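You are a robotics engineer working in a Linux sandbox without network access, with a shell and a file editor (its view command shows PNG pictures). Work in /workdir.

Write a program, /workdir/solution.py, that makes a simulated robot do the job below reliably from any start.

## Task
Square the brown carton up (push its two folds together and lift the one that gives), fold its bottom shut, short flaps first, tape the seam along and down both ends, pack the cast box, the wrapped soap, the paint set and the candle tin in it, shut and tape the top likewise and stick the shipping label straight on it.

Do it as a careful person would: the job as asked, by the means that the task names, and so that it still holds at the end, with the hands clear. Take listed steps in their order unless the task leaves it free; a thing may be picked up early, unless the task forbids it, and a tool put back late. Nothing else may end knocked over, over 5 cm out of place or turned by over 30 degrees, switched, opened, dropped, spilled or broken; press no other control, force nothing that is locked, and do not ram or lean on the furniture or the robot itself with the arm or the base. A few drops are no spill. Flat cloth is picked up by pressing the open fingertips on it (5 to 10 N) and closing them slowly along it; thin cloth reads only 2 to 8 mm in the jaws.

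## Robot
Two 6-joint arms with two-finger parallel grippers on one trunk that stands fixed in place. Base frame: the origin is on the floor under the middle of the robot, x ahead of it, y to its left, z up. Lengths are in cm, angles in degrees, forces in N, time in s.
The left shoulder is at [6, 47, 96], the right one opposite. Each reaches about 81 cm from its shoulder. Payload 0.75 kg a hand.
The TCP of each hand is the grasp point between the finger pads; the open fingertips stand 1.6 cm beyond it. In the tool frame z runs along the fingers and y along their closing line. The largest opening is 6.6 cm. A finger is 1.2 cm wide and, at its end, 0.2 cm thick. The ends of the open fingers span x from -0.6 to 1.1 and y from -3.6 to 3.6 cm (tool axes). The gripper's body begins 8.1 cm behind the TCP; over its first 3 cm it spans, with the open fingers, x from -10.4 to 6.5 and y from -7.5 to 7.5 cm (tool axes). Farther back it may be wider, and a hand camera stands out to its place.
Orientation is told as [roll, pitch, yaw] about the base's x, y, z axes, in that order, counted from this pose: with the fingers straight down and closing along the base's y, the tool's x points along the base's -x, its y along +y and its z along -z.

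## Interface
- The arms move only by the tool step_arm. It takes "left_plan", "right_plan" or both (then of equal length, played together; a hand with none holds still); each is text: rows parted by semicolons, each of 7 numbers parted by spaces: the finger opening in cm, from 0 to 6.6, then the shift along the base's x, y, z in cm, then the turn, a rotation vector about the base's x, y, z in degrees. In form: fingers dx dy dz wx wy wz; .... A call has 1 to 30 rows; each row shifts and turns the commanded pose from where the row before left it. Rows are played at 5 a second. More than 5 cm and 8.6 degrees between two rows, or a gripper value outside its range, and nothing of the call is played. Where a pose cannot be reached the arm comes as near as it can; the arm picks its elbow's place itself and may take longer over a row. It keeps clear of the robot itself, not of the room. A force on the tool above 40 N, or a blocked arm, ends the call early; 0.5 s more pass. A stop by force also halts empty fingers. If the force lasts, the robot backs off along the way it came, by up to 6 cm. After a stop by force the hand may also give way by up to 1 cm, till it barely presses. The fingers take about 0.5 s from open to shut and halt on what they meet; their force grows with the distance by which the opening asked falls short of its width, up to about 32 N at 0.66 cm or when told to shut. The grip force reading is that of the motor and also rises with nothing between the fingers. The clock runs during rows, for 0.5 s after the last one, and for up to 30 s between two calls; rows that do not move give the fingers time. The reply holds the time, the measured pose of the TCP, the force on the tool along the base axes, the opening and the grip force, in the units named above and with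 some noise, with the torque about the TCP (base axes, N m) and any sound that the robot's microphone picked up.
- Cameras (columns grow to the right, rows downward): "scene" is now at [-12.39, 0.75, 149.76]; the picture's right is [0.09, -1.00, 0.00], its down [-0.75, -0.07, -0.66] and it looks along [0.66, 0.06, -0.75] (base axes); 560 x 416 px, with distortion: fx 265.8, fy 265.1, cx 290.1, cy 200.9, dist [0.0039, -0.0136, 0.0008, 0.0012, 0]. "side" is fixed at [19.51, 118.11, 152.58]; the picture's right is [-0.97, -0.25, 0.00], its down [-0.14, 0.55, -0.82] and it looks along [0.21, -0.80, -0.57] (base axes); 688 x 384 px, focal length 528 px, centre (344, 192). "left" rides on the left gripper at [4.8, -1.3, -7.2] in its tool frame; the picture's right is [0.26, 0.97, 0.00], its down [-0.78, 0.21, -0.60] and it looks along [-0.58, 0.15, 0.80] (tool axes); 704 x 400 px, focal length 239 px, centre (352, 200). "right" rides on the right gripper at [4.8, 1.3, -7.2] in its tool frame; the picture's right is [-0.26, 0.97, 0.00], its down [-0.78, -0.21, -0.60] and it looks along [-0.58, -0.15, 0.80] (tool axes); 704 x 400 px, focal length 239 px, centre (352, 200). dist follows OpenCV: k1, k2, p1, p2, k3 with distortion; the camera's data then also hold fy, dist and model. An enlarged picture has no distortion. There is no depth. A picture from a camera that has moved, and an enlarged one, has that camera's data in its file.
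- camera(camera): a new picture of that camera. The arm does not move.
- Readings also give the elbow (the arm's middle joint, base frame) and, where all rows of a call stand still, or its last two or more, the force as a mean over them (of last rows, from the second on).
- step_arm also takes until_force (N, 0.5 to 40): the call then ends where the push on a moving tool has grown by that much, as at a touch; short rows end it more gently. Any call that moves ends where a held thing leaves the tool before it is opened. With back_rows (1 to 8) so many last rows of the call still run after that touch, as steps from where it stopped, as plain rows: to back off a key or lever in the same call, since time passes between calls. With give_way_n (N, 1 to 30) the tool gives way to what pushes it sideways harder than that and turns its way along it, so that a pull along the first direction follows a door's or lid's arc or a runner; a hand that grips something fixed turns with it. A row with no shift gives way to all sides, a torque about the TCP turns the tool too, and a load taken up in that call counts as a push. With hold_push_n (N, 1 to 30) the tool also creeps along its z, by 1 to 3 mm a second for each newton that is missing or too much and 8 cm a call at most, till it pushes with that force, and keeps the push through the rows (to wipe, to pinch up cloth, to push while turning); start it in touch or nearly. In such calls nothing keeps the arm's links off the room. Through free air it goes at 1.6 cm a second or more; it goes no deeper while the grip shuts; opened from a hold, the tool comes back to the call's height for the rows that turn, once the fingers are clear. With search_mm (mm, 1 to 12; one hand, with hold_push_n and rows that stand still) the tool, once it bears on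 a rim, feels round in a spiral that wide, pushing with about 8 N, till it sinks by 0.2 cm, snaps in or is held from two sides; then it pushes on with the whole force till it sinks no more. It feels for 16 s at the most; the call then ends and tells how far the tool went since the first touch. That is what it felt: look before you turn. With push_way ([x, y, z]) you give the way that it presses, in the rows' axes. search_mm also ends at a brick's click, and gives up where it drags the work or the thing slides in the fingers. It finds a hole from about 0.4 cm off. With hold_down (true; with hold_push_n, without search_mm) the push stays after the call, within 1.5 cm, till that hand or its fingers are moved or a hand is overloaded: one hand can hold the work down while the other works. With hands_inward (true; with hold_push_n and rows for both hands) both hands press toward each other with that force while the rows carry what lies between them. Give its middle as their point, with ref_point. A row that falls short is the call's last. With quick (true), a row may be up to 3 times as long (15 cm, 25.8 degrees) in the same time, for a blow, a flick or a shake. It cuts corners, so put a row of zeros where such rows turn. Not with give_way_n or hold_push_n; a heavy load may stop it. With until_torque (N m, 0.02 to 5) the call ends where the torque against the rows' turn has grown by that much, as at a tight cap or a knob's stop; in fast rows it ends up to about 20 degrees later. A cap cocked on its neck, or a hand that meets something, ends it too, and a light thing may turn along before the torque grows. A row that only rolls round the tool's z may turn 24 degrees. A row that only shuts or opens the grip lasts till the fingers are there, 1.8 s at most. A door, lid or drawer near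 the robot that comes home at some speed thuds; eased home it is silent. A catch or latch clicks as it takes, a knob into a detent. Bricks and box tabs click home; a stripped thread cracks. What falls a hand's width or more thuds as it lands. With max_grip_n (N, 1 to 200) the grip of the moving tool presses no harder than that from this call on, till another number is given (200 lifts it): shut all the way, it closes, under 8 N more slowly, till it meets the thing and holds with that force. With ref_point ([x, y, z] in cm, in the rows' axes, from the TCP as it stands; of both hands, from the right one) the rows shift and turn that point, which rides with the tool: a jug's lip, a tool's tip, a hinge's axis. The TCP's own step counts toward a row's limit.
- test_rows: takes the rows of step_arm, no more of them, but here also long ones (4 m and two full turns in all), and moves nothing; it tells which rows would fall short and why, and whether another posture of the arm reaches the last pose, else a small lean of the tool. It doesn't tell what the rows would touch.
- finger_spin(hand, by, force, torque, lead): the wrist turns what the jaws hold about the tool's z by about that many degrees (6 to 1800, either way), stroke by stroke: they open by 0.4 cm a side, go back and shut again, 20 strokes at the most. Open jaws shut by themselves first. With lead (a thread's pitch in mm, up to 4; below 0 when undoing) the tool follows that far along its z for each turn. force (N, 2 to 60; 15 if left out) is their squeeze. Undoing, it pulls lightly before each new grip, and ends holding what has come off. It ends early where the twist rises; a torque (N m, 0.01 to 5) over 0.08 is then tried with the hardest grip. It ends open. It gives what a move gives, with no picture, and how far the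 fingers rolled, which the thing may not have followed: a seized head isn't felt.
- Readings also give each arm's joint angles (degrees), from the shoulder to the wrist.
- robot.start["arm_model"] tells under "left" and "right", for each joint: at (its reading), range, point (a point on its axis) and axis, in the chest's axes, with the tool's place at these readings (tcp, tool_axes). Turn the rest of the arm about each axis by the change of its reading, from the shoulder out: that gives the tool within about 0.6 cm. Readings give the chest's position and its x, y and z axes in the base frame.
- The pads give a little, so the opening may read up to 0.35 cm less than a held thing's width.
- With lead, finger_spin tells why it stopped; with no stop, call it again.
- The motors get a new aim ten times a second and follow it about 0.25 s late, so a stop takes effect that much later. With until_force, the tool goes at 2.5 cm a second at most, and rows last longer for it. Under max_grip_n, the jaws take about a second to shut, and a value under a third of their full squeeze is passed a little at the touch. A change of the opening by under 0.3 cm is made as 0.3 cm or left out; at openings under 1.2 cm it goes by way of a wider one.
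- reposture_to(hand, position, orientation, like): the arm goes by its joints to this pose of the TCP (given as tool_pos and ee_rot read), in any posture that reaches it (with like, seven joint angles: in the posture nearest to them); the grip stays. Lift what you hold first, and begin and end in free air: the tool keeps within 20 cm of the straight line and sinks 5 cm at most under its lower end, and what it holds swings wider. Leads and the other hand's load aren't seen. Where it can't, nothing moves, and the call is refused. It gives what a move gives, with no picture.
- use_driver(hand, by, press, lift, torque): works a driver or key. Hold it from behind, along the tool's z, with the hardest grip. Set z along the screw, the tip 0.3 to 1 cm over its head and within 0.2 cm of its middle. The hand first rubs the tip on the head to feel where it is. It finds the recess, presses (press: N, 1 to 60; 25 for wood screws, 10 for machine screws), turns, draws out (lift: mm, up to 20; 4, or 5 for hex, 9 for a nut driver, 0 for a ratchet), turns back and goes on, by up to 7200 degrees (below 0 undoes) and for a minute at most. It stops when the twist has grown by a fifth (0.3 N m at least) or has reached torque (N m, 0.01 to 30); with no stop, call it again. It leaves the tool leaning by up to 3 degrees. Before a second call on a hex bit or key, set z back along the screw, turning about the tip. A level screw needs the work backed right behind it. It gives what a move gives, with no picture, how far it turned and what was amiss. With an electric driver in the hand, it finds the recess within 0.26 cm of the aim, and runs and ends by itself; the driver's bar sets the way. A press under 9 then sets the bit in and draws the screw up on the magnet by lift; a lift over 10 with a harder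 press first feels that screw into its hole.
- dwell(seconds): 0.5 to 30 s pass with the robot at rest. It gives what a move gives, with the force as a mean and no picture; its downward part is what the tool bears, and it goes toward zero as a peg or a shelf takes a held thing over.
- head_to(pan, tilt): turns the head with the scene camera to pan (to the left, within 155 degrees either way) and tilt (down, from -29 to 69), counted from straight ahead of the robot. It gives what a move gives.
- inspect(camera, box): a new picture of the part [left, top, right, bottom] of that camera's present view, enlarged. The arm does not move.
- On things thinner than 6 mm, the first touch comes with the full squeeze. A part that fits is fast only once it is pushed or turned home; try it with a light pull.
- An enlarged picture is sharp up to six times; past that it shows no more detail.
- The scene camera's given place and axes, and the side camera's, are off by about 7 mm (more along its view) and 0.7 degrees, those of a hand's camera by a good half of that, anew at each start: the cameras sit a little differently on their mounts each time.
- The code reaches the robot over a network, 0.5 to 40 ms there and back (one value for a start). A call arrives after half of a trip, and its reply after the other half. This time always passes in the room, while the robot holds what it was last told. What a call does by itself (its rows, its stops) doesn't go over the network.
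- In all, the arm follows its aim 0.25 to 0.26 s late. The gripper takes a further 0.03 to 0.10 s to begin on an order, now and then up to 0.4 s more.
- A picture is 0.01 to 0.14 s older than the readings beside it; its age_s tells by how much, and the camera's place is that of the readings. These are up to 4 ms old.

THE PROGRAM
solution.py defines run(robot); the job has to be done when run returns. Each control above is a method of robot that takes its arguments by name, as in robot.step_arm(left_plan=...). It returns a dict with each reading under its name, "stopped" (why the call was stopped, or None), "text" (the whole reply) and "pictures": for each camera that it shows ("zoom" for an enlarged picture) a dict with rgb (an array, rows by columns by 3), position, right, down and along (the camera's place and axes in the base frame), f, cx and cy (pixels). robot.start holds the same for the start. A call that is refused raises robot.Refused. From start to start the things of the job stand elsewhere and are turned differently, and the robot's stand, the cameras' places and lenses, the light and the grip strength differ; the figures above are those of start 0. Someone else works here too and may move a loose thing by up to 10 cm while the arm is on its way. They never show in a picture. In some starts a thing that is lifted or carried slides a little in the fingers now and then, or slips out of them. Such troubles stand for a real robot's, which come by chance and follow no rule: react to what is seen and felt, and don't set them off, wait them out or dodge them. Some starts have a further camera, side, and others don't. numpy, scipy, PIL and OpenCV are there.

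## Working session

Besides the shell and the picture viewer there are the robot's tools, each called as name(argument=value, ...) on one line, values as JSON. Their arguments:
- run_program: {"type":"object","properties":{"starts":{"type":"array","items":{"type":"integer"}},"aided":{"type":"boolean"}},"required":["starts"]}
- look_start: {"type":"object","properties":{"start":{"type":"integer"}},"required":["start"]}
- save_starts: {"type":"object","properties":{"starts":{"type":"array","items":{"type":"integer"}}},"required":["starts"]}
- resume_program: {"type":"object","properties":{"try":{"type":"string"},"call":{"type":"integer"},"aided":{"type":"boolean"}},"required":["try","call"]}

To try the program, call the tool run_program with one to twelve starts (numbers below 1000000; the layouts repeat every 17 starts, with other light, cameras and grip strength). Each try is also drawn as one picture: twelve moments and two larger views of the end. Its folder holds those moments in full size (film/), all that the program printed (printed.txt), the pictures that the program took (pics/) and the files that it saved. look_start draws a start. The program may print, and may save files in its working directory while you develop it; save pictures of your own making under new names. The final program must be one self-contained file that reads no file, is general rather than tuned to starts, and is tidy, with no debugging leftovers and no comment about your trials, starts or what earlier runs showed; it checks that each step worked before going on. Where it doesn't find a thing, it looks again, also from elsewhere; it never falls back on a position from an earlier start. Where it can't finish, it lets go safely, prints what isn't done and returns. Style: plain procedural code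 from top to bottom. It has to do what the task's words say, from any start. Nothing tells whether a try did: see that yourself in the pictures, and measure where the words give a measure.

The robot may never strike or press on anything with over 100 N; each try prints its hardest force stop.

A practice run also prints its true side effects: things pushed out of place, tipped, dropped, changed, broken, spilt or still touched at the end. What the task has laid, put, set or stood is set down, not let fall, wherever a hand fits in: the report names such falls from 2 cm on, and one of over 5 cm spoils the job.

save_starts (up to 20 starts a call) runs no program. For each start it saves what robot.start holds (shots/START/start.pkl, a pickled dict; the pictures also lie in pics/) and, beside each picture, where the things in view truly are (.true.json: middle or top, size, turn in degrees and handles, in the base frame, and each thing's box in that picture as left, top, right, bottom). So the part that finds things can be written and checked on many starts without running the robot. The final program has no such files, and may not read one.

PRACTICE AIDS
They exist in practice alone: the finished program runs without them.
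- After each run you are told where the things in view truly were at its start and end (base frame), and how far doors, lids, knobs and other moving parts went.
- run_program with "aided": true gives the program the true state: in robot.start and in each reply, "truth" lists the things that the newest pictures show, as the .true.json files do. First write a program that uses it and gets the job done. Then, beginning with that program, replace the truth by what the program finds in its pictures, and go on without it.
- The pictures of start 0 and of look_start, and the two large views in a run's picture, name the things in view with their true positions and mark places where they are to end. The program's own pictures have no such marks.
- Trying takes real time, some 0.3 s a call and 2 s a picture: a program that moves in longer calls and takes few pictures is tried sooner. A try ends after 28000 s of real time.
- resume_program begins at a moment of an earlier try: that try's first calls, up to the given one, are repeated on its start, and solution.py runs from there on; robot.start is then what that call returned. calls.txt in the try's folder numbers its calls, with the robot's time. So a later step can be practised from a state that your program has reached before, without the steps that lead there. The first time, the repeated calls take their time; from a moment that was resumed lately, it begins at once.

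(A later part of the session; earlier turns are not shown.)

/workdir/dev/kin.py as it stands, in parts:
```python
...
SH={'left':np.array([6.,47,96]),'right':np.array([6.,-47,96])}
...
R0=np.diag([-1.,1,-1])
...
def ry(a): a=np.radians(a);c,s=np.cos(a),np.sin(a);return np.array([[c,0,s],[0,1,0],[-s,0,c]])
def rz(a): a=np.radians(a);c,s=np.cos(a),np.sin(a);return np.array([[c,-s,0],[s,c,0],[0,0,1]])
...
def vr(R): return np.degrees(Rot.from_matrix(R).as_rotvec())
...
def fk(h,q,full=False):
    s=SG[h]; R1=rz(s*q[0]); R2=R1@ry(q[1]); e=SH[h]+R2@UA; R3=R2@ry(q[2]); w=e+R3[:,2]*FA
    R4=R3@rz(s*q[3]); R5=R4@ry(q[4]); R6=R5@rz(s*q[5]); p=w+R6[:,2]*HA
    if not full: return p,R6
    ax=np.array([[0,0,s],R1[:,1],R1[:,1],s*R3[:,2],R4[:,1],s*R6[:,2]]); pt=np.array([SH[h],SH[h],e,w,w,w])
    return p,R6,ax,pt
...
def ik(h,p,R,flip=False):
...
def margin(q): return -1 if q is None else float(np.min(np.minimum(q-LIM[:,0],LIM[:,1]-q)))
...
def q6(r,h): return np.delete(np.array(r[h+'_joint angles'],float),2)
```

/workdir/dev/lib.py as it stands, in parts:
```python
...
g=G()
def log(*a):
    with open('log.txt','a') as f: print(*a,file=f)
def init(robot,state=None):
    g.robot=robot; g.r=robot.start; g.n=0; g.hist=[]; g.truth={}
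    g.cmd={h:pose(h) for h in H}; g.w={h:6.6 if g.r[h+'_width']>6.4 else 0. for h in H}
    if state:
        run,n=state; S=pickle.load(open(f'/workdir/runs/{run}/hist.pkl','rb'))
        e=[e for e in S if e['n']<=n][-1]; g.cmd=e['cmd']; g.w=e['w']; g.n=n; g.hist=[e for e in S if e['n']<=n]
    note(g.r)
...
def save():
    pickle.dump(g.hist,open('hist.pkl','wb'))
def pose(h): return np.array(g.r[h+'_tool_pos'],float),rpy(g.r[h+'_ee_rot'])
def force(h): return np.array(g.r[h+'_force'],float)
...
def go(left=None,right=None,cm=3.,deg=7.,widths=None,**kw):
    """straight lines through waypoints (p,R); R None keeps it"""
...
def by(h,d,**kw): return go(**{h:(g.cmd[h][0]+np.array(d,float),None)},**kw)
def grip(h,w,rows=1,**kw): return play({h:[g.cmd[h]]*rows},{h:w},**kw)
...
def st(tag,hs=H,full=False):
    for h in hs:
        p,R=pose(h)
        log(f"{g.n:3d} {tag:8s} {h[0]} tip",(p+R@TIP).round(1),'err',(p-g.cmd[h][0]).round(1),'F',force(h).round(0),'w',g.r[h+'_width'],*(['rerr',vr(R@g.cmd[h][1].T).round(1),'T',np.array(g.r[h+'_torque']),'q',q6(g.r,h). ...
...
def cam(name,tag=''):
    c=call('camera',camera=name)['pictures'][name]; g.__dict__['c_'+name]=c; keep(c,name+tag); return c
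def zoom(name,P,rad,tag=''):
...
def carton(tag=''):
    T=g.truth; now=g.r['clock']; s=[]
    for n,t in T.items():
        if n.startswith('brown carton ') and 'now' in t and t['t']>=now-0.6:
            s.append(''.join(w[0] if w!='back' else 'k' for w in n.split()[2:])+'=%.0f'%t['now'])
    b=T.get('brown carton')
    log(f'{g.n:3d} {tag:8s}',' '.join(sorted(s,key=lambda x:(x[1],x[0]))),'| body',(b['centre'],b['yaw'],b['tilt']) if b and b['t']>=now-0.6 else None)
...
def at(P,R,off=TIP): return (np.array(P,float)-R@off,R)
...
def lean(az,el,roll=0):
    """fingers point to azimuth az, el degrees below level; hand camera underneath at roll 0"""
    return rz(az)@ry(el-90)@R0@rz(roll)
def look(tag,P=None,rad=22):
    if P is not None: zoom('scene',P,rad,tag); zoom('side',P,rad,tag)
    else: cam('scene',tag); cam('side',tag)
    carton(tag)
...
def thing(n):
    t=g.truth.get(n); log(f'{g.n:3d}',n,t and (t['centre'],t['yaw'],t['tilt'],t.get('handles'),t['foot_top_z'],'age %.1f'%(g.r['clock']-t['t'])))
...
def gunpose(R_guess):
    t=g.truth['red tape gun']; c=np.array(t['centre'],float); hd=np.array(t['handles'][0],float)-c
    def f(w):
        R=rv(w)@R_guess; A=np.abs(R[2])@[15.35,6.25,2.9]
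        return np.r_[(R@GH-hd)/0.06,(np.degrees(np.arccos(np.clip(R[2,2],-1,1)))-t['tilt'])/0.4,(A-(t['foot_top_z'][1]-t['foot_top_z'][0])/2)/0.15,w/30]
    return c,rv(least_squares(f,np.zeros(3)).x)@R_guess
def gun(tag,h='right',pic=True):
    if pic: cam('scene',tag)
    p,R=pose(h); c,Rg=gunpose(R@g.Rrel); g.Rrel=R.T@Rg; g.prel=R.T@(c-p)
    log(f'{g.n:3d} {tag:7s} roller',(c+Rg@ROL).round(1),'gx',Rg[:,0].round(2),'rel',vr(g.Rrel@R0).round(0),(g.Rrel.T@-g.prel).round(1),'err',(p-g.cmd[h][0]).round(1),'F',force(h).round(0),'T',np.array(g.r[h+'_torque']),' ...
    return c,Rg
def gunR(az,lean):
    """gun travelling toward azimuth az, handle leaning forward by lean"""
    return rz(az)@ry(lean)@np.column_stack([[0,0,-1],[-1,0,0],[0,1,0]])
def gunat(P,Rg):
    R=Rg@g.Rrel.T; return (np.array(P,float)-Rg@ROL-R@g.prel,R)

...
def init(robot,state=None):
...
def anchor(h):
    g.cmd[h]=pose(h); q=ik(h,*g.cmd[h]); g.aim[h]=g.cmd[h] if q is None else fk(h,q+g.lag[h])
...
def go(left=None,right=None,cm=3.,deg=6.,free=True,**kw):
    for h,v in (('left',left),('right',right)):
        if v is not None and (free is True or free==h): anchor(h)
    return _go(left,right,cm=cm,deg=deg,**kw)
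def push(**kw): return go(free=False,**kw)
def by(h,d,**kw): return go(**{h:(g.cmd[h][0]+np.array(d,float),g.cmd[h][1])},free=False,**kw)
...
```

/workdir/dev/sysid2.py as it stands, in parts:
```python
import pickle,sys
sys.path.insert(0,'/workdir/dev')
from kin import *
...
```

```bash
cd /workdir; ./show 4 440 Z
```

```text
runs/032_start11
141 red tape gun ([44.0, -37.9, 76.9], 16.0, 0, [[35.5, -42.1, 76.9]], [74.0, 79.8], 'age 3.3')
[ 10.01  10.36 117.62   0.    52.02 174.01]
   ! 143  ['right hand out of reach, approached as far as the arm can: row 15 (row 15: joint 6 at its end (1 is at the shoulder); short by 0.1 cm and 4.0 degrees)']
   ! 144  ['right hand out of reach, approached as far as the arm can: row 3 (row 3: joint 6 at its end (1 is at the shoulder); short by 0.9 cm and 2.0 degrees)']
144 dn       r tip [ 40.3 -40.6  84.9] err [-0.2  0.3 10.5] F [2. 1. 3.] w 6.58 rerr [-1.2  1.3 -9.3] T [ 0.01  0.15 -0.04] q [  11.   10.  116.   -1.   55. -175.]
   ! 148  ['right hand out of reach, approached as far as the arm can: row 17 (row 17: joint 6 at its end (1 is at the shoulder); short by 0.8 cm and 1.0 degrees)']
149 held    roller [ 59.  -38.8  77. ] gx [ 0.96  0.28 -0.  ] rel [  1.  -2. 170.] [-3.5 -1.6 33.5] err [0.8 0.5 8.4] F [-3. -1. -5.] T [ 0.07 -0.14  0.05] w 0.0
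[-1.04 -0.79  9.83]
152 222.2 s camera
11:07
```

View /workdir/v/a.png

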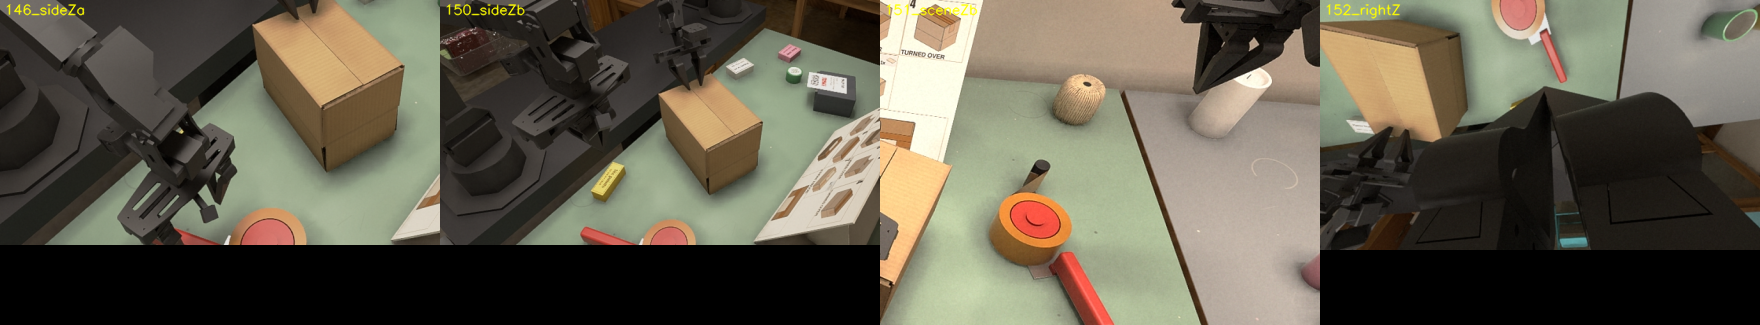

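```bash
cd /workdir; cat > solution.py <<'E'
import sys; sys.path.insert(0,'/workdir/dev')
from lib import *
def run(robot):
    init(robot,('026_start11',152))
    try: main()
    finally: save()
def main():
    c=np.array([37.8,-8.7,0]); A=158; Rc=rz(A); W=lambda u,v,z:c+Rc@[u,-v,z]   # v to the left
    G=lambda u,z,l,v=0: gunat(W(u,v,z),gunR(A,l))
    def rep(tag,pic=True):
        K=(g.Rrel,g.prel)
        if pic: cam('scene')
        p,R=pose('right'); cc,Rg=gunpose(R@g.Rrel); kin=p+R@g.prel+R@g.Rrel@ROL
        log(g.n,tag,'true',(Rc.T@(cc+Rg@ROL-c)).round(1),'kin',(Rc.T@(kin-c)).round(2),'lean %.0f'%np.degrees(np.arcsin(-Rg[:,0]@Rc[:,0])),'F',(Rc.T@force('right')).round(0),'T',(Rc.T@g.r['right_torque']).round(2))
    L=-26
    go(right=G(-14,89,L),cm=1,deg=4); rep('pre')
    for u in (-12,-10.5,-9,-8):
        push(right=G(u,89,L),cm=0.5); rep('in')
    push(right=G(-8,90.5,L),cm=0.5); rep('rise')
    push(right=G(-14,90.5,L),cm=0.7); zoom('side',W(-12,0,89),7,'w')
    go(right=[G(-14,94,-15),G(-9,94,-15)],cm=1); rep('over'); u=-9
    for z in np.arange(92.2,90.5,-0.2):
        u+=0.4; push(right=G(u,z,-15),cm=0.3); rep('z%.1f'%z)
    zoom('side',W(-9,0,91),7,'t')
E
```

```text
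(no output)
```

resume_program(try="026_start11", call=152, aided=true)

```text
start 11: the program ran to its end; ended at 256 s after 37 calls; force stops 1, the hardest at 40 N; side effects: order carton back bottom is still touched; order carton front bottom is still touched; order gun is still touched; picture: runs/033_start11/film.png
truly, at the start (base frame, cm): brown carton middle [36.7, 6.3, 74.2], turned -86.0 degrees; cast box middle [25.5, 25.1, 75.5], turned -113.0 degrees; brown carton inside top [32.5, 6.0, 81.8], turned -86.0 degrees; wrapped soap middle [35.7, 46.4, 75.3], turned -97.0 degrees; paint set middle [23.5, -31.2, 75.6], turned -77.0 degrees; candle tin middle [42.9, 34.3, 75.8], turned 36.0 degrees; shipping label middle [55.2, 29.6, 81.5], turned -72.0 degrees; brown carton back bottom flap middle [29.2, -9.3, 75.1], turned to 0.0 degrees (shut 90.0, open 0.0); brown carton front bottom flap middle [28.1, 5.6, 74.2], turned to 0.0 degrees (shut 90.0, open 0.0); brown carton left bottom flap middle [28.2, 9.2, 74.8], turned to 0.0 degrees (shut 90.0, open 0.0); brown carton back wall middle [37.8, -8.6, 75.1], turned to 178.0 degrees (shut 90.0, open 0.0); brown carton left wall middle [36.4, 9.8, 74.8], turned to 2.0 degrees (shut 90.0, open 0.0); brown carton right bottom flap middle [29.9, -12.8, 74.4], turned to -0.0 degrees (shut 90.0, open 0.0); brown carton right wall middle [38.1, -12.2, 74.4], turned to 2.0 degrees (shut 90.0, open 0.0); label feeder middle [57.6, 30.4, 77.7], turned -72.0 degrees; brown carton left top flap middle [44.6, 10.5, 74.8], turned to 0.0 degrees (shut 90.0, open 0.0)
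truly, at the end (base frame, cm): brown carton middle [33.3, -15.3, 86.4], turned -21.0 degrees; cast box middle [25.5, 27.2, 75.5], turned -107.0 degrees; brown carton inside top [36.1, -8.2, 90.6], turned -21.0 degrees; wrapped soap middle [35.7, 46.4, 75.3], turned -97.0 degrees; paint set middle [23.5, -31.2, 75.6], turned -77.0 degrees; candle tin middle [42.9, 34.3, 75.8], turned 36.0 degrees; shipping label middle [55.2, 29.6, 81.5], turned -72.0 degrees; brown carton left bottom flap middle [29.1, -5.4, 90.0], turned to 102.4 degrees (shut 90.0, open 0.0); brown carton back bottom flap middle [37.5, -4.5, 91.5], turned to 85.2 degrees (shut 90.0, open 0.0); brown carton front bottom flap middle [34.7, -11.8, 91.5], turned to 85.2 degrees (shut 90.0, open 0.0); brown carton left wall middle [25.7, -4.1, 86.4], turned to 90.2 degrees (shut 90.0, open 0.0); red tape gun middle [53.2, -14.9, 102.3], turned 111.0 degrees; brown carton back wall middle [38.8, -1.0, 86.4], turned to 89.8 degrees (shut 90.0, open 0.0); brown carton right bottom flap middle [43.0, -10.9, 90.1], turned to 100.9 degrees (shut 90.0, open 0.0); brown carton left top flap middle [25.7, -4.1, 78.2], turned to -0.0 degrees (shut 90.0, open 0.0); brown carton back top flap middle [38.9, -0.9, 77.8], turned to -1.4 degrees (shut 90.0, open 0.0)
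truly, parts that move: brown carton back bottom flap turns from 90 (shut) to 0 (open) degrees: 0 at the start, 0 to 91.4 on the way, 85.2 at the end; brown carton front bottom flap turns from 90 (shut) to 0 (open) degrees: 0 at the start, 0 to 90.3 on the way, 85.2 at the end; brown carton left bottom flap turns from 90 (shut) to 0 (open) degrees: 0 at the start, 0 to 106.9 on the way, 102.4 at the end; brown carton back wall turns from 90 (shut) to 0 (open) degrees: 178 at the start, 89.8 to 178 on the way, 89.8 at the end; brown carton left wall turns from 90 (shut) to 0 (open) degrees: 2 at the start, 2 to 90.2 on the way, 90.2 at the end; brown carton right bottom flap turns from 90 (shut) to 0 (open) degrees: -0 at the start, -0 to 107.6 on the way, 100.9 at the end; brown carton right wall turns from 90 (shut) to 0 (open) degrees: 2 at the start, 2 to 90.2 on the way, 90.2 at the end; brown carton left top flap turns from 90 (shut) to 0 (open) degrees: 0 at the start, 0 to 0 on the way, -0 at the end
```

```bash
cd /workdir; ./show 4 440 Z
```

```text
runs/033_start11
154 pre true [-14.6  -0.1  89.9] kin [-14.68  -0.32  89.63] lean -24 F [12.  8. -8.] T [-0.01  0.17 -0.07]
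156 in true [-12.7   0.1  85.1] kin [-12.51   0.44  85.15] lean -27 F [-32. -21.  -5.] T [0.03 0.4  0.17]
   ! 157 stopped in row 1 (right hand): the arm was blocked; the commanded pose is now th 
158 in true [-12.8   0.1  84.9] kin [-12.58   0.6   85.  ] lean -26 F [ 6.  4. -5.] T [-0.13  0.08 -0.07]
160 in true [-12.6   0.6  85.6] kin [-10.3    0.84  87.03] lean -17 F [-17.  -7.  -3.] T [0.02 0.73 0.11]
162 in true [-12.6   0.3  85.4] kin [-9.7   0.89 87.16] lean -15 F [-17.  -8.  -2.] T [0.12 0.98 0.05]
164 rise true [-12.5  -0.   87. ] kin [-9.6   0.31 88.75] lean -14 F [-2.  1. -9.] T [-0.14  0.89 -0.09]
   ! 168 stopped in row 5 (right hand): the force on the tool passed its limit at 40 N (t 
169 over true [-14.   -0.3  84.3] kin [-13.05   0.72  85.31] lean -23 F [10.  8. -7.] T [-0.1   0.16 -0.1 ]
172 z92.2 true [-12.5  -1.2  89.9] kin [-10.24   0.52  91.2 ] lean -7 F [-14.  -9.  -1.] T [-0.02  0.6   0.14]
   ! 173  ['heard: rip']
174 z92.0 true [-12.5  -0.9  90. ] kin [-10.04   0.61  91.22] lean -6 F [-14.  -8.  -1.] T [0.06 0.71 0.11]
176 z91.8 true [-12.6  -1.   89.7] kin [-9.85  0.64 91.08] lean -5 F [-14.  -9.  -2.] T [0.04 0.78 0.04]
178 z91.6 true [-12.3  -0.9  89.5] kin [-9.6   0.68 90.83] lean -5 F [-15.  -8.  -1.] T [0.04 0.87 0.05]
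   ! 179  ['heard: rip']
180 z91.4 true [-12.2  -1.1  89.2] kin [-9.3   0.76 90.61] lean -4 F [-14.  -9.  -1.] T [0.07 0.91 0.07]
182 z91.2 true [-12.   -0.9  89. ] kin [-8.97  0.88 90.4 ] lean -3 F [-15.  -7.  -1.] T [0.06 1.   0.05]
184 z91.0 true [-11.6  -0.9  88.9] kin [-8.58  0.93 90.24] lean -3 F [-14.  -8.  -1.] T [0.09 1.02 0.04]
186 z90.8 true [-11.2  -0.9  88.6] kin [-8.13  0.89 90.01] lean -3 F [-14.  -8.  -1.] T [0.1  1.02 0.08]
188 z90.6 true [-10.8  -0.8  88.5] kin [-7.76  0.87 89.86] lean -3 F [-13.  -7.  -1.] T [0.11 1.03 0.03]
189 256.1 s inspect
11:11
```

View /workdir/v/a.png

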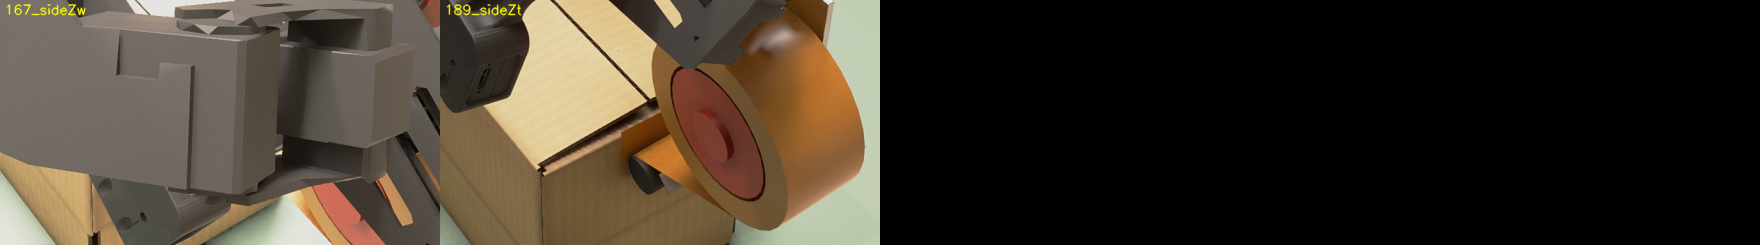

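```bash
cd /workdir
cat > dev/reach2.py <<'E'
import sys; sys.path.insert(0,'/workdir/dev')
from lib import *
def setgrasp(t=37,gp=(-5.7,-1.72,-1.1)):
    g.Rrel=R0@ry(t); g.prel=-g.Rrel@np.array(gp)
def wd(h,p,R): return np.linalg.norm(p-R[:,2]*HA-SH[h])
def check(c,A,top,L0=-5,L1=55,verbose=False):
    Rc=rz(A); W=lambda u,v,z:np.r_[c,0]+Rc@[u,-v,z]
    path=[(-14,top-4,L0),(-12,top+1,L0),(-6,top+1,5),(0,top+1,15),(6,top+1,25),(11.5,top+1,40),(12.5,top-4,L1),(17,top-4,L1)]
    Q=[];D=[]
    for u,z,l in path:
        P=gunat(W(u,0,z),gunR(A,l)); q=ik('right',*P)
        if q is None: return None
        Q.append(q); D.append(wd('right',*P))
        if verbose: print(u,z,l,P[0].round(0),q.round(0),round(D[-1],1))
    Q=np.array(Q); Q[:,5]%=360
    best=min(wd('left',*at(W(7,0,top),lean(A+180+d,el))) for d in range(-55,56,11) for el in (45,))
    b2=wd('left',*at(W(-3,5,top),lean(A+90,45)))
    return max(D),Q[:,5].min(),Q[:,5].max(),Q[:,4].max(),best,b2
if __name__=='__main__':
    setgrasp()
    for top in (91.5,84):
      print('top',top)
      for A in range(170,251,10):
        for c in [(x,y) for x in (32,36,40,44) for y in (-24,-20,-16,-12,-8,-4)]:
            r=check(c,A,top)
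            if r and r[0]<59 and r[2]<180 and r[4]<60: print(A,c,np.round(r,0))
E
python3 dev/reach2.py; python3 - <<'E'
import sys; sys.path.insert(0,'/workdir/dev')
from reach2 import *
setgrasp()
for A in (100,200):
    print(A); print(check((36,-16),A,91.5,verbose=True))
E
```

```text
top 91.5
top 84
100
-14 87.5 -5 [ 40. -35. 107.] [  25.  -27.  130.  -20.   26. -149.] 31.0
-12 92.5 -5 [ 40. -33. 112.] [  30.  -27.  120.  -21.   37. -147.] 35.2
-6 92.5 5 [ 38. -23. 113.] [  53.  -16.  109.  -46.   54. -122.] 39.7
0 92.5 15 [ 37. -14. 113.] [  66.    1.   92.  -53.   70. -119.] 46.0
6 92.5 25 [ 35.  -5. 112.] [  74.   21.   67.  -57.   84. -126.] 53.6
None
200
None
```

```bash
cd /workdir; python3 - <<'E'
import sys; sys.path.insert(0,'/workdir/dev')
from reach2 import *
for t in (30,37):
  setgrasp(t)
  for A in (60,90,110,130,160,180,200,220,240):
    for c in ((30,-22),(36,-22),(30,-12),(36,-12),(42,-16)):
        r=check(c,A,91.5,L1=50)
        if r and r[0]<60.5: print(t,A,c,np.round(r,0))
E
```

```text
30 110 (30, -22) [ 57. 135. 245.  95.  52.  79.]
30 110 (36, -22) [ 57. 125. 241.  89.  54.  83.]
30 130 (30, -22) [ 47. 102. 241.  83.  53.  72.]
30 130 (36, -22) [ 46. 101. 240.  76.  55.  76.]
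30 130 (30, -12) [ 57. 120. 237.  85.  43.  65.]
30 130 (36, -12) [ 56. 116. 232.  78.  46.  69.]
30 130 (42, -16) [ 51. 111. 232.  70.  52.  76.]
30 160 (30, -22) [ 44.  92. 248.  72.  55.  62.]
30 160 (36, -22) [ 49.  95. 247.  68.  57.  66.]
30 160 (30, -12) [ 46. 100. 243.  65.  45.  54.]
30 160 (36, -12) [ 51. 104. 244.  58.  47.  58.]
30 160 (42, -16) [ 55. 104. 248.  67.  53.  65.]
30 180 (30, -22) [ 50.  84. 245.  80.  58.  57.]
30 180 (36, -22) [ 55.  79. 236.  85.  59.  60.]
30 180 (30, -12) [ 53.  96. 247.  71.  49.  49.]
30 180 (36, -12) [ 58.  90. 250.  79.  50.  52.]
30 200 (30, -22) [ 55.  58. 242. 132.  64.  54.]
30 200 (30, -12) [ 59.  73. 227.  91.  54.  45.]
30 220 (30, -22) [ 60.  17. 339. 132.  71.  55.]
37 110 (30, -22) [ 59. 148. 240. 102.  52.  79.]
37 110 (36, -22) [ 59. 142. 234.  97.  54.  83.]
37 130 (30, -22) [ 49. 115. 236.  88.  53.  72.]
37 130 (36, -22) [ 48. 115. 234.  81.  55.  76.]
37 130 (30, -12) [ 59. 139. 230.  93.  43.  65.]
37 130 (36, -12) [ 58. 134. 223.  86.  46.  69.]
37 130 (42, -16) [ 54. 126. 226.  77.  52.  76.]
37 160 (30, -22) [ 46. 100. 242.  75.  55.  62.]
37 160 (36, -22) [ 51. 103. 240.  72.  57.  66.]
37 160 (30, -12) [ 48. 111. 236.  69.  45.  54.]
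37 160 (36, -12) [ 53. 114. 236.  63.  47.  58.]
37 160 (42, -16) [ 57. 115. 237.  73.  53.  65.]
37 180 (30, -22) [ 52.  94. 241.  83.  58.  57.]
37 180 (36, -22) [ 57.  89. 233.  89.  59.  60.]
37 180 (30, -12) [ 54. 106. 239.  76.  49.  49.]
37 180 (36, -12) [ 59. 102. 237.  85.  50.  52.]
37 200 (30, -22) [ 57.  71. 239. 109.  64.  54.]
37 200 (30, -12) [ 60.  85. 224.  98.  54.  45.]
```

```bash
cd /workdir; cat > solution.py <<'E'
import sys; sys.path.insert(0,'/workdir/dev')
from lib import *
def run(robot):
    init(robot,('025_start11',139))
    try: main()
    finally: save()
def main():
    go(right=([40,-40,95],R0)); cam('scene'); thing('red tape gun')
    t=g.truth['red tape gun']; O=np.array(t['centre']); O[2]=74; Rg=rz(t['yaw']); R=Rg@rz(186)@R0
    P=O+Rg@[-5.0,-1.72,0]+[0.7,0,0]; log(ik('right',P+[0,0,12],R))
    go(right=[(P+[0,0,16],rz(t['yaw']-90)@R0),(P+[0,0,14],R)]); cam('right','Z'); go(right=(P+[0,0,2.0],R),cm=1); st('dn',['right'],1)
    zoom('side',P+[3,0,8],16,'a')
    grip('right',0,2,max_grip_n=200); by('right',[0,0,24],cm=1.5); g.Rrel=R.T@Rg@ry(40); gun('held'); log(vr(R.T@Rg@g.Rrel.T))
    zoom('side',P+[3,0,22],20,'b'); zoom('scene',P+[3,0,22],20,'b'); cam('right','Z')
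E
```

```text
(no output)
```

resume_program(try="025_start11", call=139, aided=true)

```text
start 11: the program ran to its end; ended at 222 s after 13 calls; force stops 0; side effects: order carton back bottom is still touched; order carton front bottom is still touched; order gun is still touched; picture: runs/034_start11/film.png
truly, at the start (base frame, cm): brown carton middle [36.7, 6.3, 74.2], turned -86.0 degrees; cast box middle [25.5, 25.1, 75.5], turned -113.0 degrees; brown carton inside top [32.5, 6.0, 81.8], turned -86.0 degrees; wrapped soap middle [35.7, 46.4, 75.3], turned -97.0 degrees; paint set middle [23.5, -31.2, 75.6], turned -77.0 degrees; candle tin middle [42.9, 34.3, 75.8], turned 36.0 degrees; shipping label middle [55.2, 29.6, 81.5], turned -72.0 degrees; brown carton back bottom flap middle [29.2, -9.3, 75.1], turned to 0.0 degrees (shut 90.0, open 0.0); brown carton front bottom flap middle [28.1, 5.6, 74.2], turned to 0.0 degrees (shut 90.0, open 0.0); brown carton left bottom flap middle [28.2, 9.2, 74.8], turned to 0.0 degrees (shut 90.0, open 0.0); brown carton back wall middle [37.8, -8.6, 75.1], turned to 178.0 degrees (shut 90.0, open 0.0); brown carton left wall middle [36.4, 9.8, 74.8], turned to 2.0 degrees (shut 90.0, open 0.0); brown carton right bottom flap middle [29.9, -12.8, 74.4], turned to -0.0 degrees (shut 90.0, open 0.0); brown carton right wall middle [38.1, -12.2, 74.4], turned to 2.0 degrees (shut 90.0, open 0.0); label feeder middle [57.6, 30.4, 77.7], turned -72.0 degrees; brown carton left top flap middle [44.6, 10.5, 74.8], turned to 0.0 degrees (shut 90.0, open 0.0)
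truly, at the end (base frame, cm): brown carton middle [34.9, -15.8, 86.4], turned -22.0 degrees; cast box middle [25.5, 27.2, 75.5], turned -107.0 degrees; brown carton inside top [37.7, -8.7, 90.6], turned -22.0 degrees; wrapped soap middle [35.7, 46.4, 75.3], turned -97.0 degrees; paint set middle [23.5, -31.2, 75.6], turned -77.0 degrees; candle tin middle [42.9, 34.3, 75.8], turned 36.0 degrees; shipping label middle [55.2, 29.6, 81.5], turned -72.0 degrees; brown carton left bottom flap middle [30.8, -5.9, 89.7], turned to 107.0 degrees (shut 90.0, open 0.0); brown carton left wall middle [27.4, -4.6, 86.4], turned to 89.8 degrees (shut 90.0, open 0.0); red tape gun middle [44.4, -37.4, 96.7], turned 21.0 degrees; brown carton back bottom flap middle [39.2, -5.1, 91.1], turned to 91.4 degrees (shut 90.0, open 0.0); brown carton front bottom flap middle [36.3, -12.3, 91.2], turned to 90.3 degrees (shut 90.0, open 0.0); brown carton back wall middle [40.6, -1.6, 86.4], turned to 90.2 degrees (shut 90.0, open 0.0); brown carton left top flap middle [27.4, -4.6, 78.1], turned to -0.0 degrees (shut 90.0, open 0.0); brown carton right bottom flap middle [44.8, -11.5, 89.7], turned to 107.6 degrees (shut 90.0, open 0.0); brown carton front top flap middle [35.1, -15.5, 77.8], turned to 5.6 degrees (shut 90.0, open 0.0)
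truly, parts that move: brown carton back bottom flap turns from 90 (shut) to 0 (open) degrees: 0 at the start, 0 to 91.4 on the way, 91.4 at the end; brown carton front bottom flap turns from 90 (shut) to 0 (open) degrees: 0 at the start, 0 to 90.3 on the way, 90.3 at the end; brown carton left bottom flap turns from 90 (shut) to 0 (open) degrees: 0 at the start, 0 to 107.4 on the way, 107 at the end; brown carton back wall turns from 90 (shut) to 0 (open) degrees: 178 at the start, 90.1 to 178 on the way, 90.2 at the end; brown carton left wall turns from 90 (shut) to 0 (open) degrees: 2 at the start, 2 to 89.9 on the way, 89.8 at the end; brown carton right bottom flap turns from 90 (shut) to 0 (open) degrees: -0 at the start, -0 to 107.6 on the way, 107.6 at the end; brown carton right wall turns from 90 (shut) to 0 (open) degrees: 2 at the start, 2 to 89.9 on the way, 89.9 at the end; brown carton left top flap turns from 90 (shut) to 0 (open) degrees: 0 at the start, 0 to 0 on the way, -0 at the end
```

```bash
cd /workdir; ./show 3 520 Z
```

```text
runs/034_start11
141 red tape gun ([44.0, -37.9, 76.9], 16.0, 0, [[35.5, -42.1, 76.9]], [74.0, 79.8], 'age 3.3')
[ 10.01  10.36 117.62   0.    52.02 168.01]
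144 dn       r tip [ 40.4 -40.7  74.5] err [-0.2  0.2  0.1] F [ 2. -0.  2.] w 6.58 rerr [-0.2 -0.1  0. ] T [-0.01  0.13  0.01] q [ 10.  24. 121.  -0.  34. 169.]
149 held    roller [ 55.3 -38.6  86.4] gx [ 0.65  0.25 -0.72] rel [  69.    3. -165.] [-5.3 -1.8 -1.4] err [ 0.2  0.2 -0.6] F [-0.  0. -9.] T [-0.17  0.09  0.02] w 2.17
[-4.48 45.14  4.5 ]
152 222.5 s camera
11:15
```

View /workdir/v/a.png

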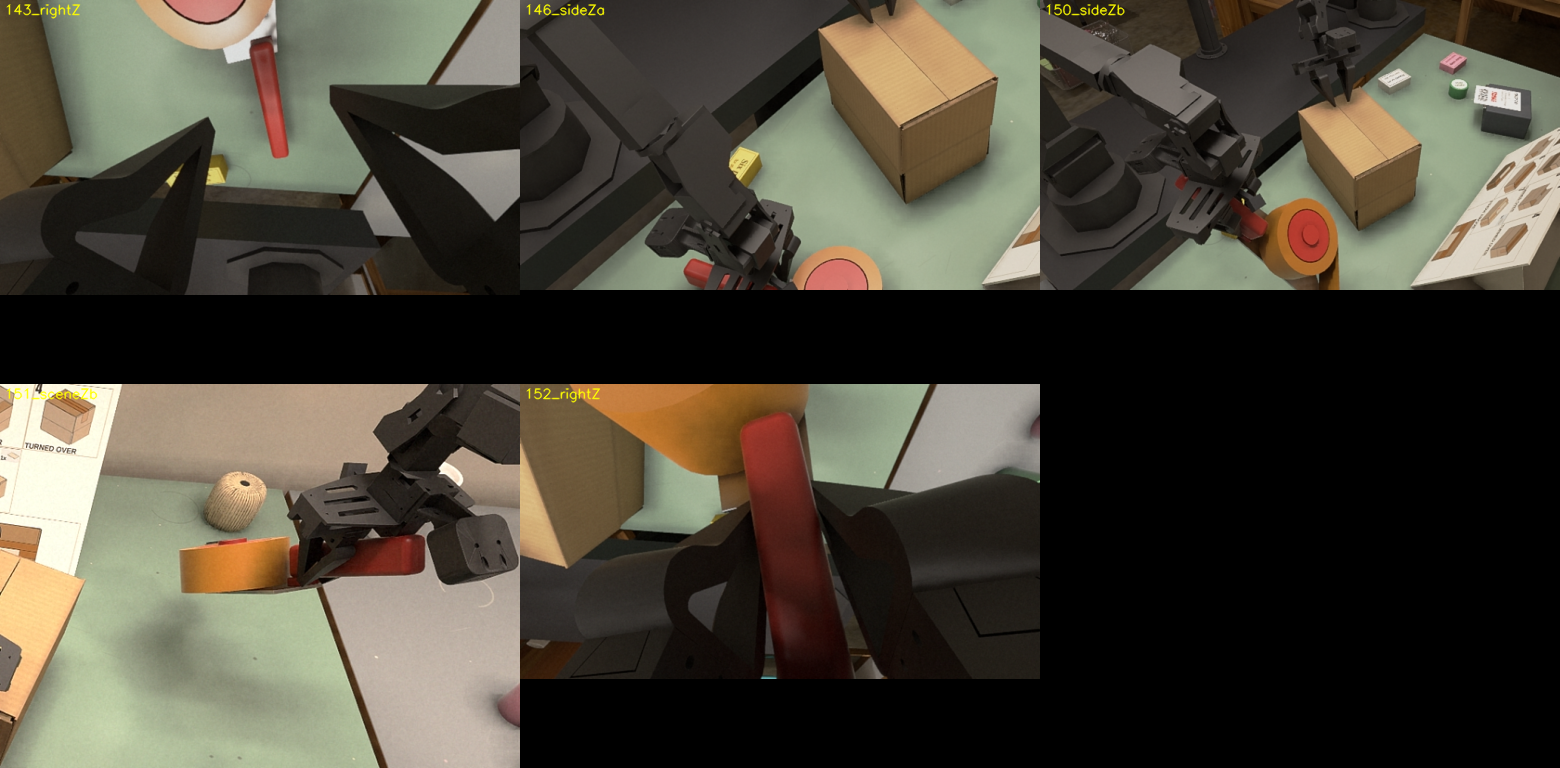

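```bash
cd /workdir
cat > dev/reach2.py <<'E'
import sys; sys.path.insert(0,'/workdir/dev')
from lib import *
def setgrasp(t=45,gp=(-5.3,-1.72,-1.4)):
    g.Rrel=(rz(180)@R0).T@ry(t); g.prel=-g.Rrel@np.array(gp)
def wd(h,p,R): return np.linalg.norm(p-R[:,2]*HA-SH[h])
def check(c,A,top,L0=0,L1=55,verbose=False):
    Rc=rz(A); W=lambda u,v,z:np.r_[c,0]+Rc@[u,-v,z]
    path=[(-15,top-4,L0),(-13,top+2,L0),(-6,top+1,5),(0,top+1,15),(6,top+1,25),(11.5,top+1,40),(12.5,top-4,L1),(17,top-4,L1)]
    Q=[];D=[]
    for u,z,l in path:
        P=gunat(W(u,0,z),gunR(A,l)); q=ik('right',*P)
        if q is None: return None
        Q.append(q); D.append(wd('right',*P))
        if verbose: print(u,z,l,P[0].round(0),(P[0]-P[1][:,2]*HA).round(0),q.round(0),round(D[-1],1))
    Q=np.array(Q)
    best=wd('left',*at(W(7,0,top),lean(A+180-30,50)))
    b2=wd('left',*at(W(1,5,top),lean(A+110,40)))
    return max(D),min(margin(q) for q in Q),Q[:,4].min(),Q[:,0].max(),best,b2
if __name__=='__main__':
    setgrasp()
    for A in range(130,201,10):
        for c in [(x,y) for x in (30,34,38,42) for y in (-20,-16,-12,-8,-4)]:
            r=check(c,A,91.5); r2=check(c,A,84)
            if r and r2 and max(r[0],r2[0])<58 and min(r[1],r2[1])>8 and max(r[4:])<58.5: print(A,c,np.round(r,0),np.round(r2,0))
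E
python3 dev/reach2.py; python3 - <<'E'
import sys; sys.path.insert(0,'/workdir/dev')
from reach2 import *
setgrasp()
print(check((36,-12),160,91.5,verbose=True));print(check((36,-12),160,84,verbose=True))
E
```

```text
140 (30, -20) [ 50.  35.  46. 111.  53.  58.] [ 48.  35.  32. 111.  52.  57.]
140 (30, -16) [ 53.  34.  44. 109.  49.  55.] [ 52.  29.  30. 109.  48.  54.]
140 (30, -12) [ 57.  25.  41. 108.  46.  51.] [ 56.  21.  29. 108.  44.  51.]
140 (34, -16) [ 52.  37.  45. 105.  51.  57.] [ 51.  31.  31. 105.  49.  56.]
140 (34, -12) [ 56.  28.  43. 104.  47.  54.] [ 55.  23.  30. 104.  46.  53.]
140 (38, -12) [55. 30. 46. 99. 49. 57.] [54. 25. 32. 99. 47. 56.]
150 (30, -20) [ 45.  41.  44. 117.  54.  55.] [ 42.  44.  30. 117.  53.  54.]
150 (30, -16) [ 48.  41.  44. 115.  50.  52.] [ 46.  39.  30. 115.  49.  51.]
150 (30, -12) [ 51.  39.  45. 113.  47.  48.] [ 50.  33.  31. 113.  45.  48.]
150 (30, -8) [ 55.  31.  45. 111.  43.  45.] [ 53.  26.  31. 111.  41.  44.]
150 (34, -20) [ 48.  46.  42. 112.  55.  57.] [ 44.  47.  28. 112.  54.  56.]
150 (34, -16) [ 49.  46.  42. 110.  51.  54.] [ 45.  41.  28. 110.  50.  53.]
150 (34, -12) [ 50.  41.  43. 109.  48.  51.] [ 48.  35.  29. 109.  46.  50.]
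150 (34, -8) [ 53.  34.  45. 107.  44.  48.] [ 52.  28.  31. 107.  43.  47.]
150 (34, -4) [ 57.  24.  47. 106.  41.  45.] [ 56.  20.  34. 106.  39.  44.]
150 (38, -16) [ 52.  50.  42. 105.  53.  56.] [ 48.  43.  27. 105.  52.  56.]
150 (38, -12) [ 53.  44.  42. 104.  49.  54.] [ 49.  37.  28. 104.  48.  53.]
150 (38, -8) [ 54.  36.  44. 103.  46.  51.] [ 51.  30.  31. 103.  44.  50.]
150 (38, -4) [ 56.  27.  47. 102.  42.  48.] [ 55.  22.  33. 102.  41.  47.]
150 (42, -12) [56. 45. 43. 99. 51. 56.] [52. 38. 29. 99. 50. 56.]
150 (42, -8) [57. 37. 45. 98. 47. 54.] [54. 32. 31. 98. 46. 53.]
160 (30, -20) [ 48.  45.  44. 124.  56.  53.] [ 43.  46.  29. 124.  55.  52.]
160 (30, -16) [ 49.  47.  42. 121.  52.  49.] [ 44.  48.  27. 121.  51.  48.]
160 (30, -12) [ 50.  48.  42. 118.  48.  46.] [ 46.  43.  27. 118.  47.  45.]
160 (30, -8) [ 52.  44.  42. 116.  45.  43.] [ 47.  38.  28. 116.  43.  42.]
160 (30, -4) [ 53.  37.  44. 114.  41.  40.] [ 50.  31.  30. 114.  39.  39.]
160 (34, -20) [ 51.  50.  43. 119.  57.  55.] [ 47.  47.  30. 119.  56.  54.]
160 (34, -16) [ 52.  52.  42. 116.  53.  51.] [ 48.  51.  28. 116.  52.  51.]
160 (34, -12) [ 53.  53.  42. 113.  49.  48.] [ 49.  46.  27. 113.  48.  47.]
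160 (34, -8) [ 54.  47.  42. 111.  46.  45.] [ 50.  40.  28. 111.  44.  44.]
160 (34, -4) [ 56.  40.  44. 110.  42.  42.] [ 52.  34.  30. 110.  40.  41.]
160 (38, -20) [ 54.  50.  39. 113.  58.  57.] [ 50.  46.  25. 113.  57.  56.]
160 (38, -16) [ 55.  48.  39. 110.  54.  54.] [ 51.  46.  26. 110.  53.  53.]
160 (38, -12) [ 56.  45.  40. 108.  51.  51.] [ 52.  44.  28. 108.  49.  50.]
160 (38, -8) [ 57.  41.  42. 106.  47.  48.] [ 54.  40.  29. 106.  46.  47.]
160 (42, -16) [ 58.  39.  37. 104.  56.  56.] [ 54.  38.  23. 104.  54.  56.]
170 (30, -16) [ 51.  47.  42. 128.  55.  48.] [ 47.  47.  28. 128.  54.  47.]
170 (30, -12) [ 53.  51.  41. 124.  51.  44.] [ 49.  51.  28. 124.  50.  43.]
170 (30, -8) [ 54.  49.  41. 121.  47.  41.] [ 51.  47.  28. 121.  46.  40.]
170 (30, -4) [ 56.  44.  42. 118.  43.  38.] [ 53.  43.  29. 118.  42.  37.]
170 (34, -16) [ 54.  48.  38. 122.  55.  50.] [ 51.  43.  24. 122.  54.  49.]
170 (34, -12) [ 56.  45.  38. 118.  52.  46.] [ 52.  44.  24. 118.  50.  45.]
170 (34, -8) [ 57.  41.  38. 115.  48.  43.] [ 54.  40.  25. 115.  46.  42.]
170 (38, -16) [ 58.  40.  36. 115.  56.  52.] [ 54.  39.  21. 115.  55.  51.]
180 (30, -16) [ 54.  39.  39. 135.  58.  47.] [ 50.  33.  24. 135.  57.  46.]
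180 (30, -12) [ 56.  45.  37. 130.  54.  43.] [ 52.  40.  22. 130.  53.  42.]
180 (30, -8) [ 57.  41.  37. 125.  50.  40.] [ 54.  40.  22. 125.  49.  39.]
180 (34, -16) [ 57.  35.  39. 128.  58.  49.] [ 53.  29.  24. 128.  57.  48.]
-15 87.5 0 [ 54. -17. 107.] [ 49. -30. 121.] [ 21.  21.  71.  37.  61. -59.] 52.5
-13 93.5 0 [ 52. -16. 113.] [ 47. -29. 127.] [ 23.  18.  64.  34.  68. -51.] 54.4
-6 92.5 5 [ 44. -13. 112.] [ 38. -26. 126.] [ 33.   4.  85.  27.  54. -47.] 48.6
0 92.5 15 [ 35. -10. 112.] [ 27. -22. 126.] [ 51.  -7.  98.   5.  42. -28.] 44.0
6 92.5 25 [ 26.  -7. 112.] [ 16. -18. 124.] [ 72. -10. 104. -29.  42.   5.] 41.7
11.5 92.5 40 [ 16.  -3. 110.] [  3. -13. 120.] [ 95.  -3. 105. -58.  57.  32.] 41.6
12.5 87.5 55 [ 12.  -2. 101.] [ -4. -11. 109.] [106.  11. 109. -75.  66.  50.] 39.9
17 87.5 55 [  7.   0. 101.] [ -8.  -9. 109.] [111.  15. 102. -72.  71.  49.] 42.5
(np.float64(54.3776834142685), 49.43211408042997, np.float64(41.97420634058097), np.float64(110.83187159446409), np.float64(49.902920965749026), np.float64(49.509569408230284))
-15 80 0 [ 54. -17.  99.] [ 49. -30. 114.] [ 21.  23.  82.  43.  51. -70.] 49.3
-13 86 0 [ 52. -16. 105.] [ 47. -29. 120.] [ 23.  18.  78.  38.  56. -61.] 50.5
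-6 85 5 [ 44. -13. 105.] [ 38. -26. 119.] [ 33.   5.  97.  34.  42. -57.] 44.3
0 85 15 [ 35. -10. 105.] [ 27. -22. 118.] [ 51.  -5. 110.   8.  28. -31.] 39.3
6 85 25 [ 26.  -7. 104.] [ 16. -18. 117.] [ 72.  -7. 116. -40.  30.  19.] 37.0
11.5 85 40 [ 16.  -3. 102.] [  3. -13. 113.] [ 95.   1. 114. -68.  50.  48.] 37.7
12.5 80 55 [12. -2. 94.] [ -4. -11. 102.] [106.  19. 113. -81.  63.  64.] 38.0
17 80 55 [ 7.  0. 94.] [ -8.  -9. 102.] [111.  23. 107. -77.  68.  61.] 40.8
(np.float64(50.467935872004944), 46.75634843170581, np.float64(27.74700425811979), np.float64(110.83187159446409), np.float64(48.61761492648375), np.float64(48.62102885656722))
```

```bash
cd /workdir; cat >> dev/lib.py <<'E'
def swing(h,P,step=6,**kw):
    anchor(h); q0=q6(g.r,h); q1=ik(h,*P); n=int(np.ceil(np.abs(q1-q0).max()/step*1.5))
    W=[fk(h,q0+(q1-q0)*t) for t in np.linspace(0,1,n+1)[1:]]
    return go(**{h:W},cm=3.5,deg=6.5,**kw)
E
cat > solution.py <<'E'
import sys; sys.path.insert(0,'/workdir/dev')
from lib import *
def run(robot):
    init(robot,('034_start11',152))
    try: main()
    finally: save()
def main():
    c=np.array([37.7,-8.7,0]); A=158; Rc=rz(A); W=lambda u,v,z:c+Rc@[u,-v,z]   # v to the left
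    g.Rrel=(rz(180)@R0).T@ry(45); g.prel=-g.Rrel@np.array([-5.3,-1.72,-1.4])
    G=lambda u,z,l,v=0: gunat(W(u,v,z),gunR(A,l))
    def rep(tag,pic=True):
        if pic: cam('scene')
        p,R=pose('right'); cc,Rg=gunpose(R@g.Rrel); kin=p+R@g.prel+R@g.Rrel@ROL
        log(g.n,tag,'true',(Rc.T@(cc+Rg@ROL-c)).round(1),'kin',(Rc.T@(kin-c)).round(1),'lean %.0f'%np.degrees(np.arcsin(-Rg[:,0]@Rc[:,0])),'F',(Rc.T@force('right')).round(0),'T',(Rc.T@g.r['right_torque']).round(2),'w',g.r['right_width'])
    go(right=([38,-42,104],pose('right')[1])); swing('right',([38,-42,106],lean(20,80))); swing('right',G(-16,93,0)); rep('up')
    go(right=G(-14.5,85.5,0),cm=1.5); rep('pre'); zoom('side',W(-12,0,97),20,'a')
    for u in (-12,-10.5,-9.5):
        push(right=G(u,85.5,0),cm=0.5); rep('in')
    for z in (86.5,87.5,88.5,89.5,90.5):
        push(right=G(-9.5,z,0),cm=0.5); rep('rise')
    push(right=[G(-9.8,91.2,0),G(-10.5,91.8,0),G(-10.8,91.8,0),G(-10,91.2,0),G(-8,91,0)],cm=0.4); rep('corner'); zoom('side',W(-10,0,90),9,'b')
    push(right=G(-4,91,5),cm=0.6); rep('top')
    by('left',[0,0,4],cm=1); go(left=at(W(4,14,98),lean(A+110,42)),widths=dict(left=6.6))
    push(right=[G(9,91,30)],cm=0.8,deg=3); rep('roll'); carton()
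    go(left=at(W(-3,5.3,94),lean(A+90,45)),cm=1.5); push(left=at(W(-3,5.3,90),lean(A+90,45)),cm=0.7); st('hold',['left']); carton()
    push(right=[G(11.3,91,40),G(11.5,90.8,52)],cm=0.4,deg=3); rep('corner')
    for z in (90,89,88,87,86):
        push(right=[G(10.5,z,60)],cm=0.4,deg=3); rep('dn')
    look('d',W(11,0,89),10)
    for l,u in ((50,12),(40,12.5),(30,13.5),(20,14.5),(20,17),(20,20)):
        push(right=[G(u,86,l)],cm=0.5,deg=3); rep('cut')
    look('c',W(5,0,89),16)
E
```

```text
(no output)
```

resume_program(try="034_start11", call=152, aided=true)

```text
start 11: the program ran to its end; ended at 291 s after 64 calls; force stops 0; side effects: order carton back bottom is still touched; order gun is still touched; picture: runs/035_start11/film.png
truly, at the start (base frame, cm): brown carton middle [36.7, 6.3, 74.2], turned -86.0 degrees; cast box middle [25.5, 25.1, 75.5], turned -113.0 degrees; brown carton inside top [32.5, 6.0, 81.8], turned -86.0 degrees; wrapped soap middle [35.7, 46.4, 75.3], turned -97.0 degrees; paint set middle [23.5, -31.2, 75.6], turned -77.0 degrees; candle tin middle [42.9, 34.3, 75.8], turned 36.0 degrees; shipping label middle [55.2, 29.6, 81.5], turned -72.0 degrees; brown carton back bottom flap middle [29.2, -9.3, 75.1], turned to 0.0 degrees (shut 90.0, open 0.0); brown carton front bottom flap middle [28.1, 5.6, 74.2], turned to 0.0 degrees (shut 90.0, open 0.0); brown carton left bottom flap middle [28.2, 9.2, 74.8], turned to 0.0 degrees (shut 90.0, open 0.0); brown carton back wall middle [37.8, -8.6, 75.1], turned to 178.0 degrees (shut 90.0, open 0.0); brown carton left wall middle [36.4, 9.8, 74.8], turned to 2.0 degrees (shut 90.0, open 0.0); brown carton right bottom flap middle [29.9, -12.8, 74.4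], turned to -0.0 degrees (shut 90.0, open 0.0); brown carton right wall middle [38.1, -12.2, 74.4], turned to 2.0 degrees (shut 90.0, open 0.0); label feeder middle [57.6, 30.4, 77.7], turned -72.0 degrees; brown carton left top flap middle [44.6, 10.5, 74.8], turned to 0.0 degrees (shut 90.0, open 0.0)
truly, at the end (base frame, cm): brown carton middle [35.2, -15.3, 86.4], turned -22.0 degrees; cast box middle [25.5, 27.2, 75.5], turned -107.0 degrees; brown carton inside top [38.0, -8.2, 90.6], turned -22.0 degrees; wrapped soap middle [35.7, 46.4, 75.3], turned -97.0 degrees; paint set middle [23.5, -31.2, 75.6], turned -77.0 degrees; candle tin middle [42.9, 34.3, 75.8], turned 36.0 degrees; shipping label middle [55.2, 29.6, 81.5], turned -72.0 degrees; brown carton back bottom flap middle [39.4, -4.6, 91.1], turned to 91.4 degrees (shut 90.0, open 0.0); brown carton back wall middle [40.8, -1.1, 86.4], turned to 90.2 degrees (shut 90.0, open 0.0); brown carton right bottom flap middle [45.0, -11.0, 89.7], turned to 107.0 degrees (shut 90.0, open 0.0); red tape gun middle [17.7, -1.6, 101.2], turned -38.0 degrees; brown carton front bottom flap middle [36.6, -11.8, 91.1], turned to 91.2 degrees (shut 90.0, open 0.0); brown carton right wall middle [48.4, -12.3, 86.4], turned to 89.8 degrees (shut 90.0, open 0.0); brown carton left bottom flap middle [31.0, -5.4, 89.8], turned to 105.7 degrees (shut 90.0, open 0.0); brown carton left wall middle [27.6, -4.1, 86.4], turned to 89.8 degrees (shut 90.0, open 0.0); brown carton right top flap middle [48.4, -12.3, 78.1], turned to 0.0 degrees (shut 90.0, open 0.0)
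truly, parts that move: brown carton back bottom flap turns from 90 (shut) to 0 (open) degrees: 0 at the start, 0 to 91.4 on the way, 91.4 at the end; brown carton front bottom flap turns from 90 (shut) to 0 (open) degrees: 0 at the start, 0 to 91.3 on the way, 91.2 at the end; brown carton left bottom flap turns from 90 (shut) to 0 (open) degrees: 0 at the start, 0 to 107.4 on the way, 105.7 at the end; brown carton back wall turns from 90 (shut) to 0 (open) degrees: 178 at the start, 90.1 to 178 on the way, 90.2 at the end; brown carton left wall turns from 90 (shut) to 0 (open) degrees: 2 at the start, 2 to 89.9 on the way, 89.8 at the end; brown carton right bottom flap turns from 90 (shut) to 0 (open) degrees: -0 at the start, -0 to 108.1 on the way, 107 at the end; brown carton right wall turns from 90 (shut) to 0 (open) degrees: 2 at the start, 2 to 89.9 on the way, 89.8 at the end; brown carton left top flap turns from 90 (shut) to 0 (open) degrees: 0 at the start, 0 to 0 on the way, -0 at the end
```

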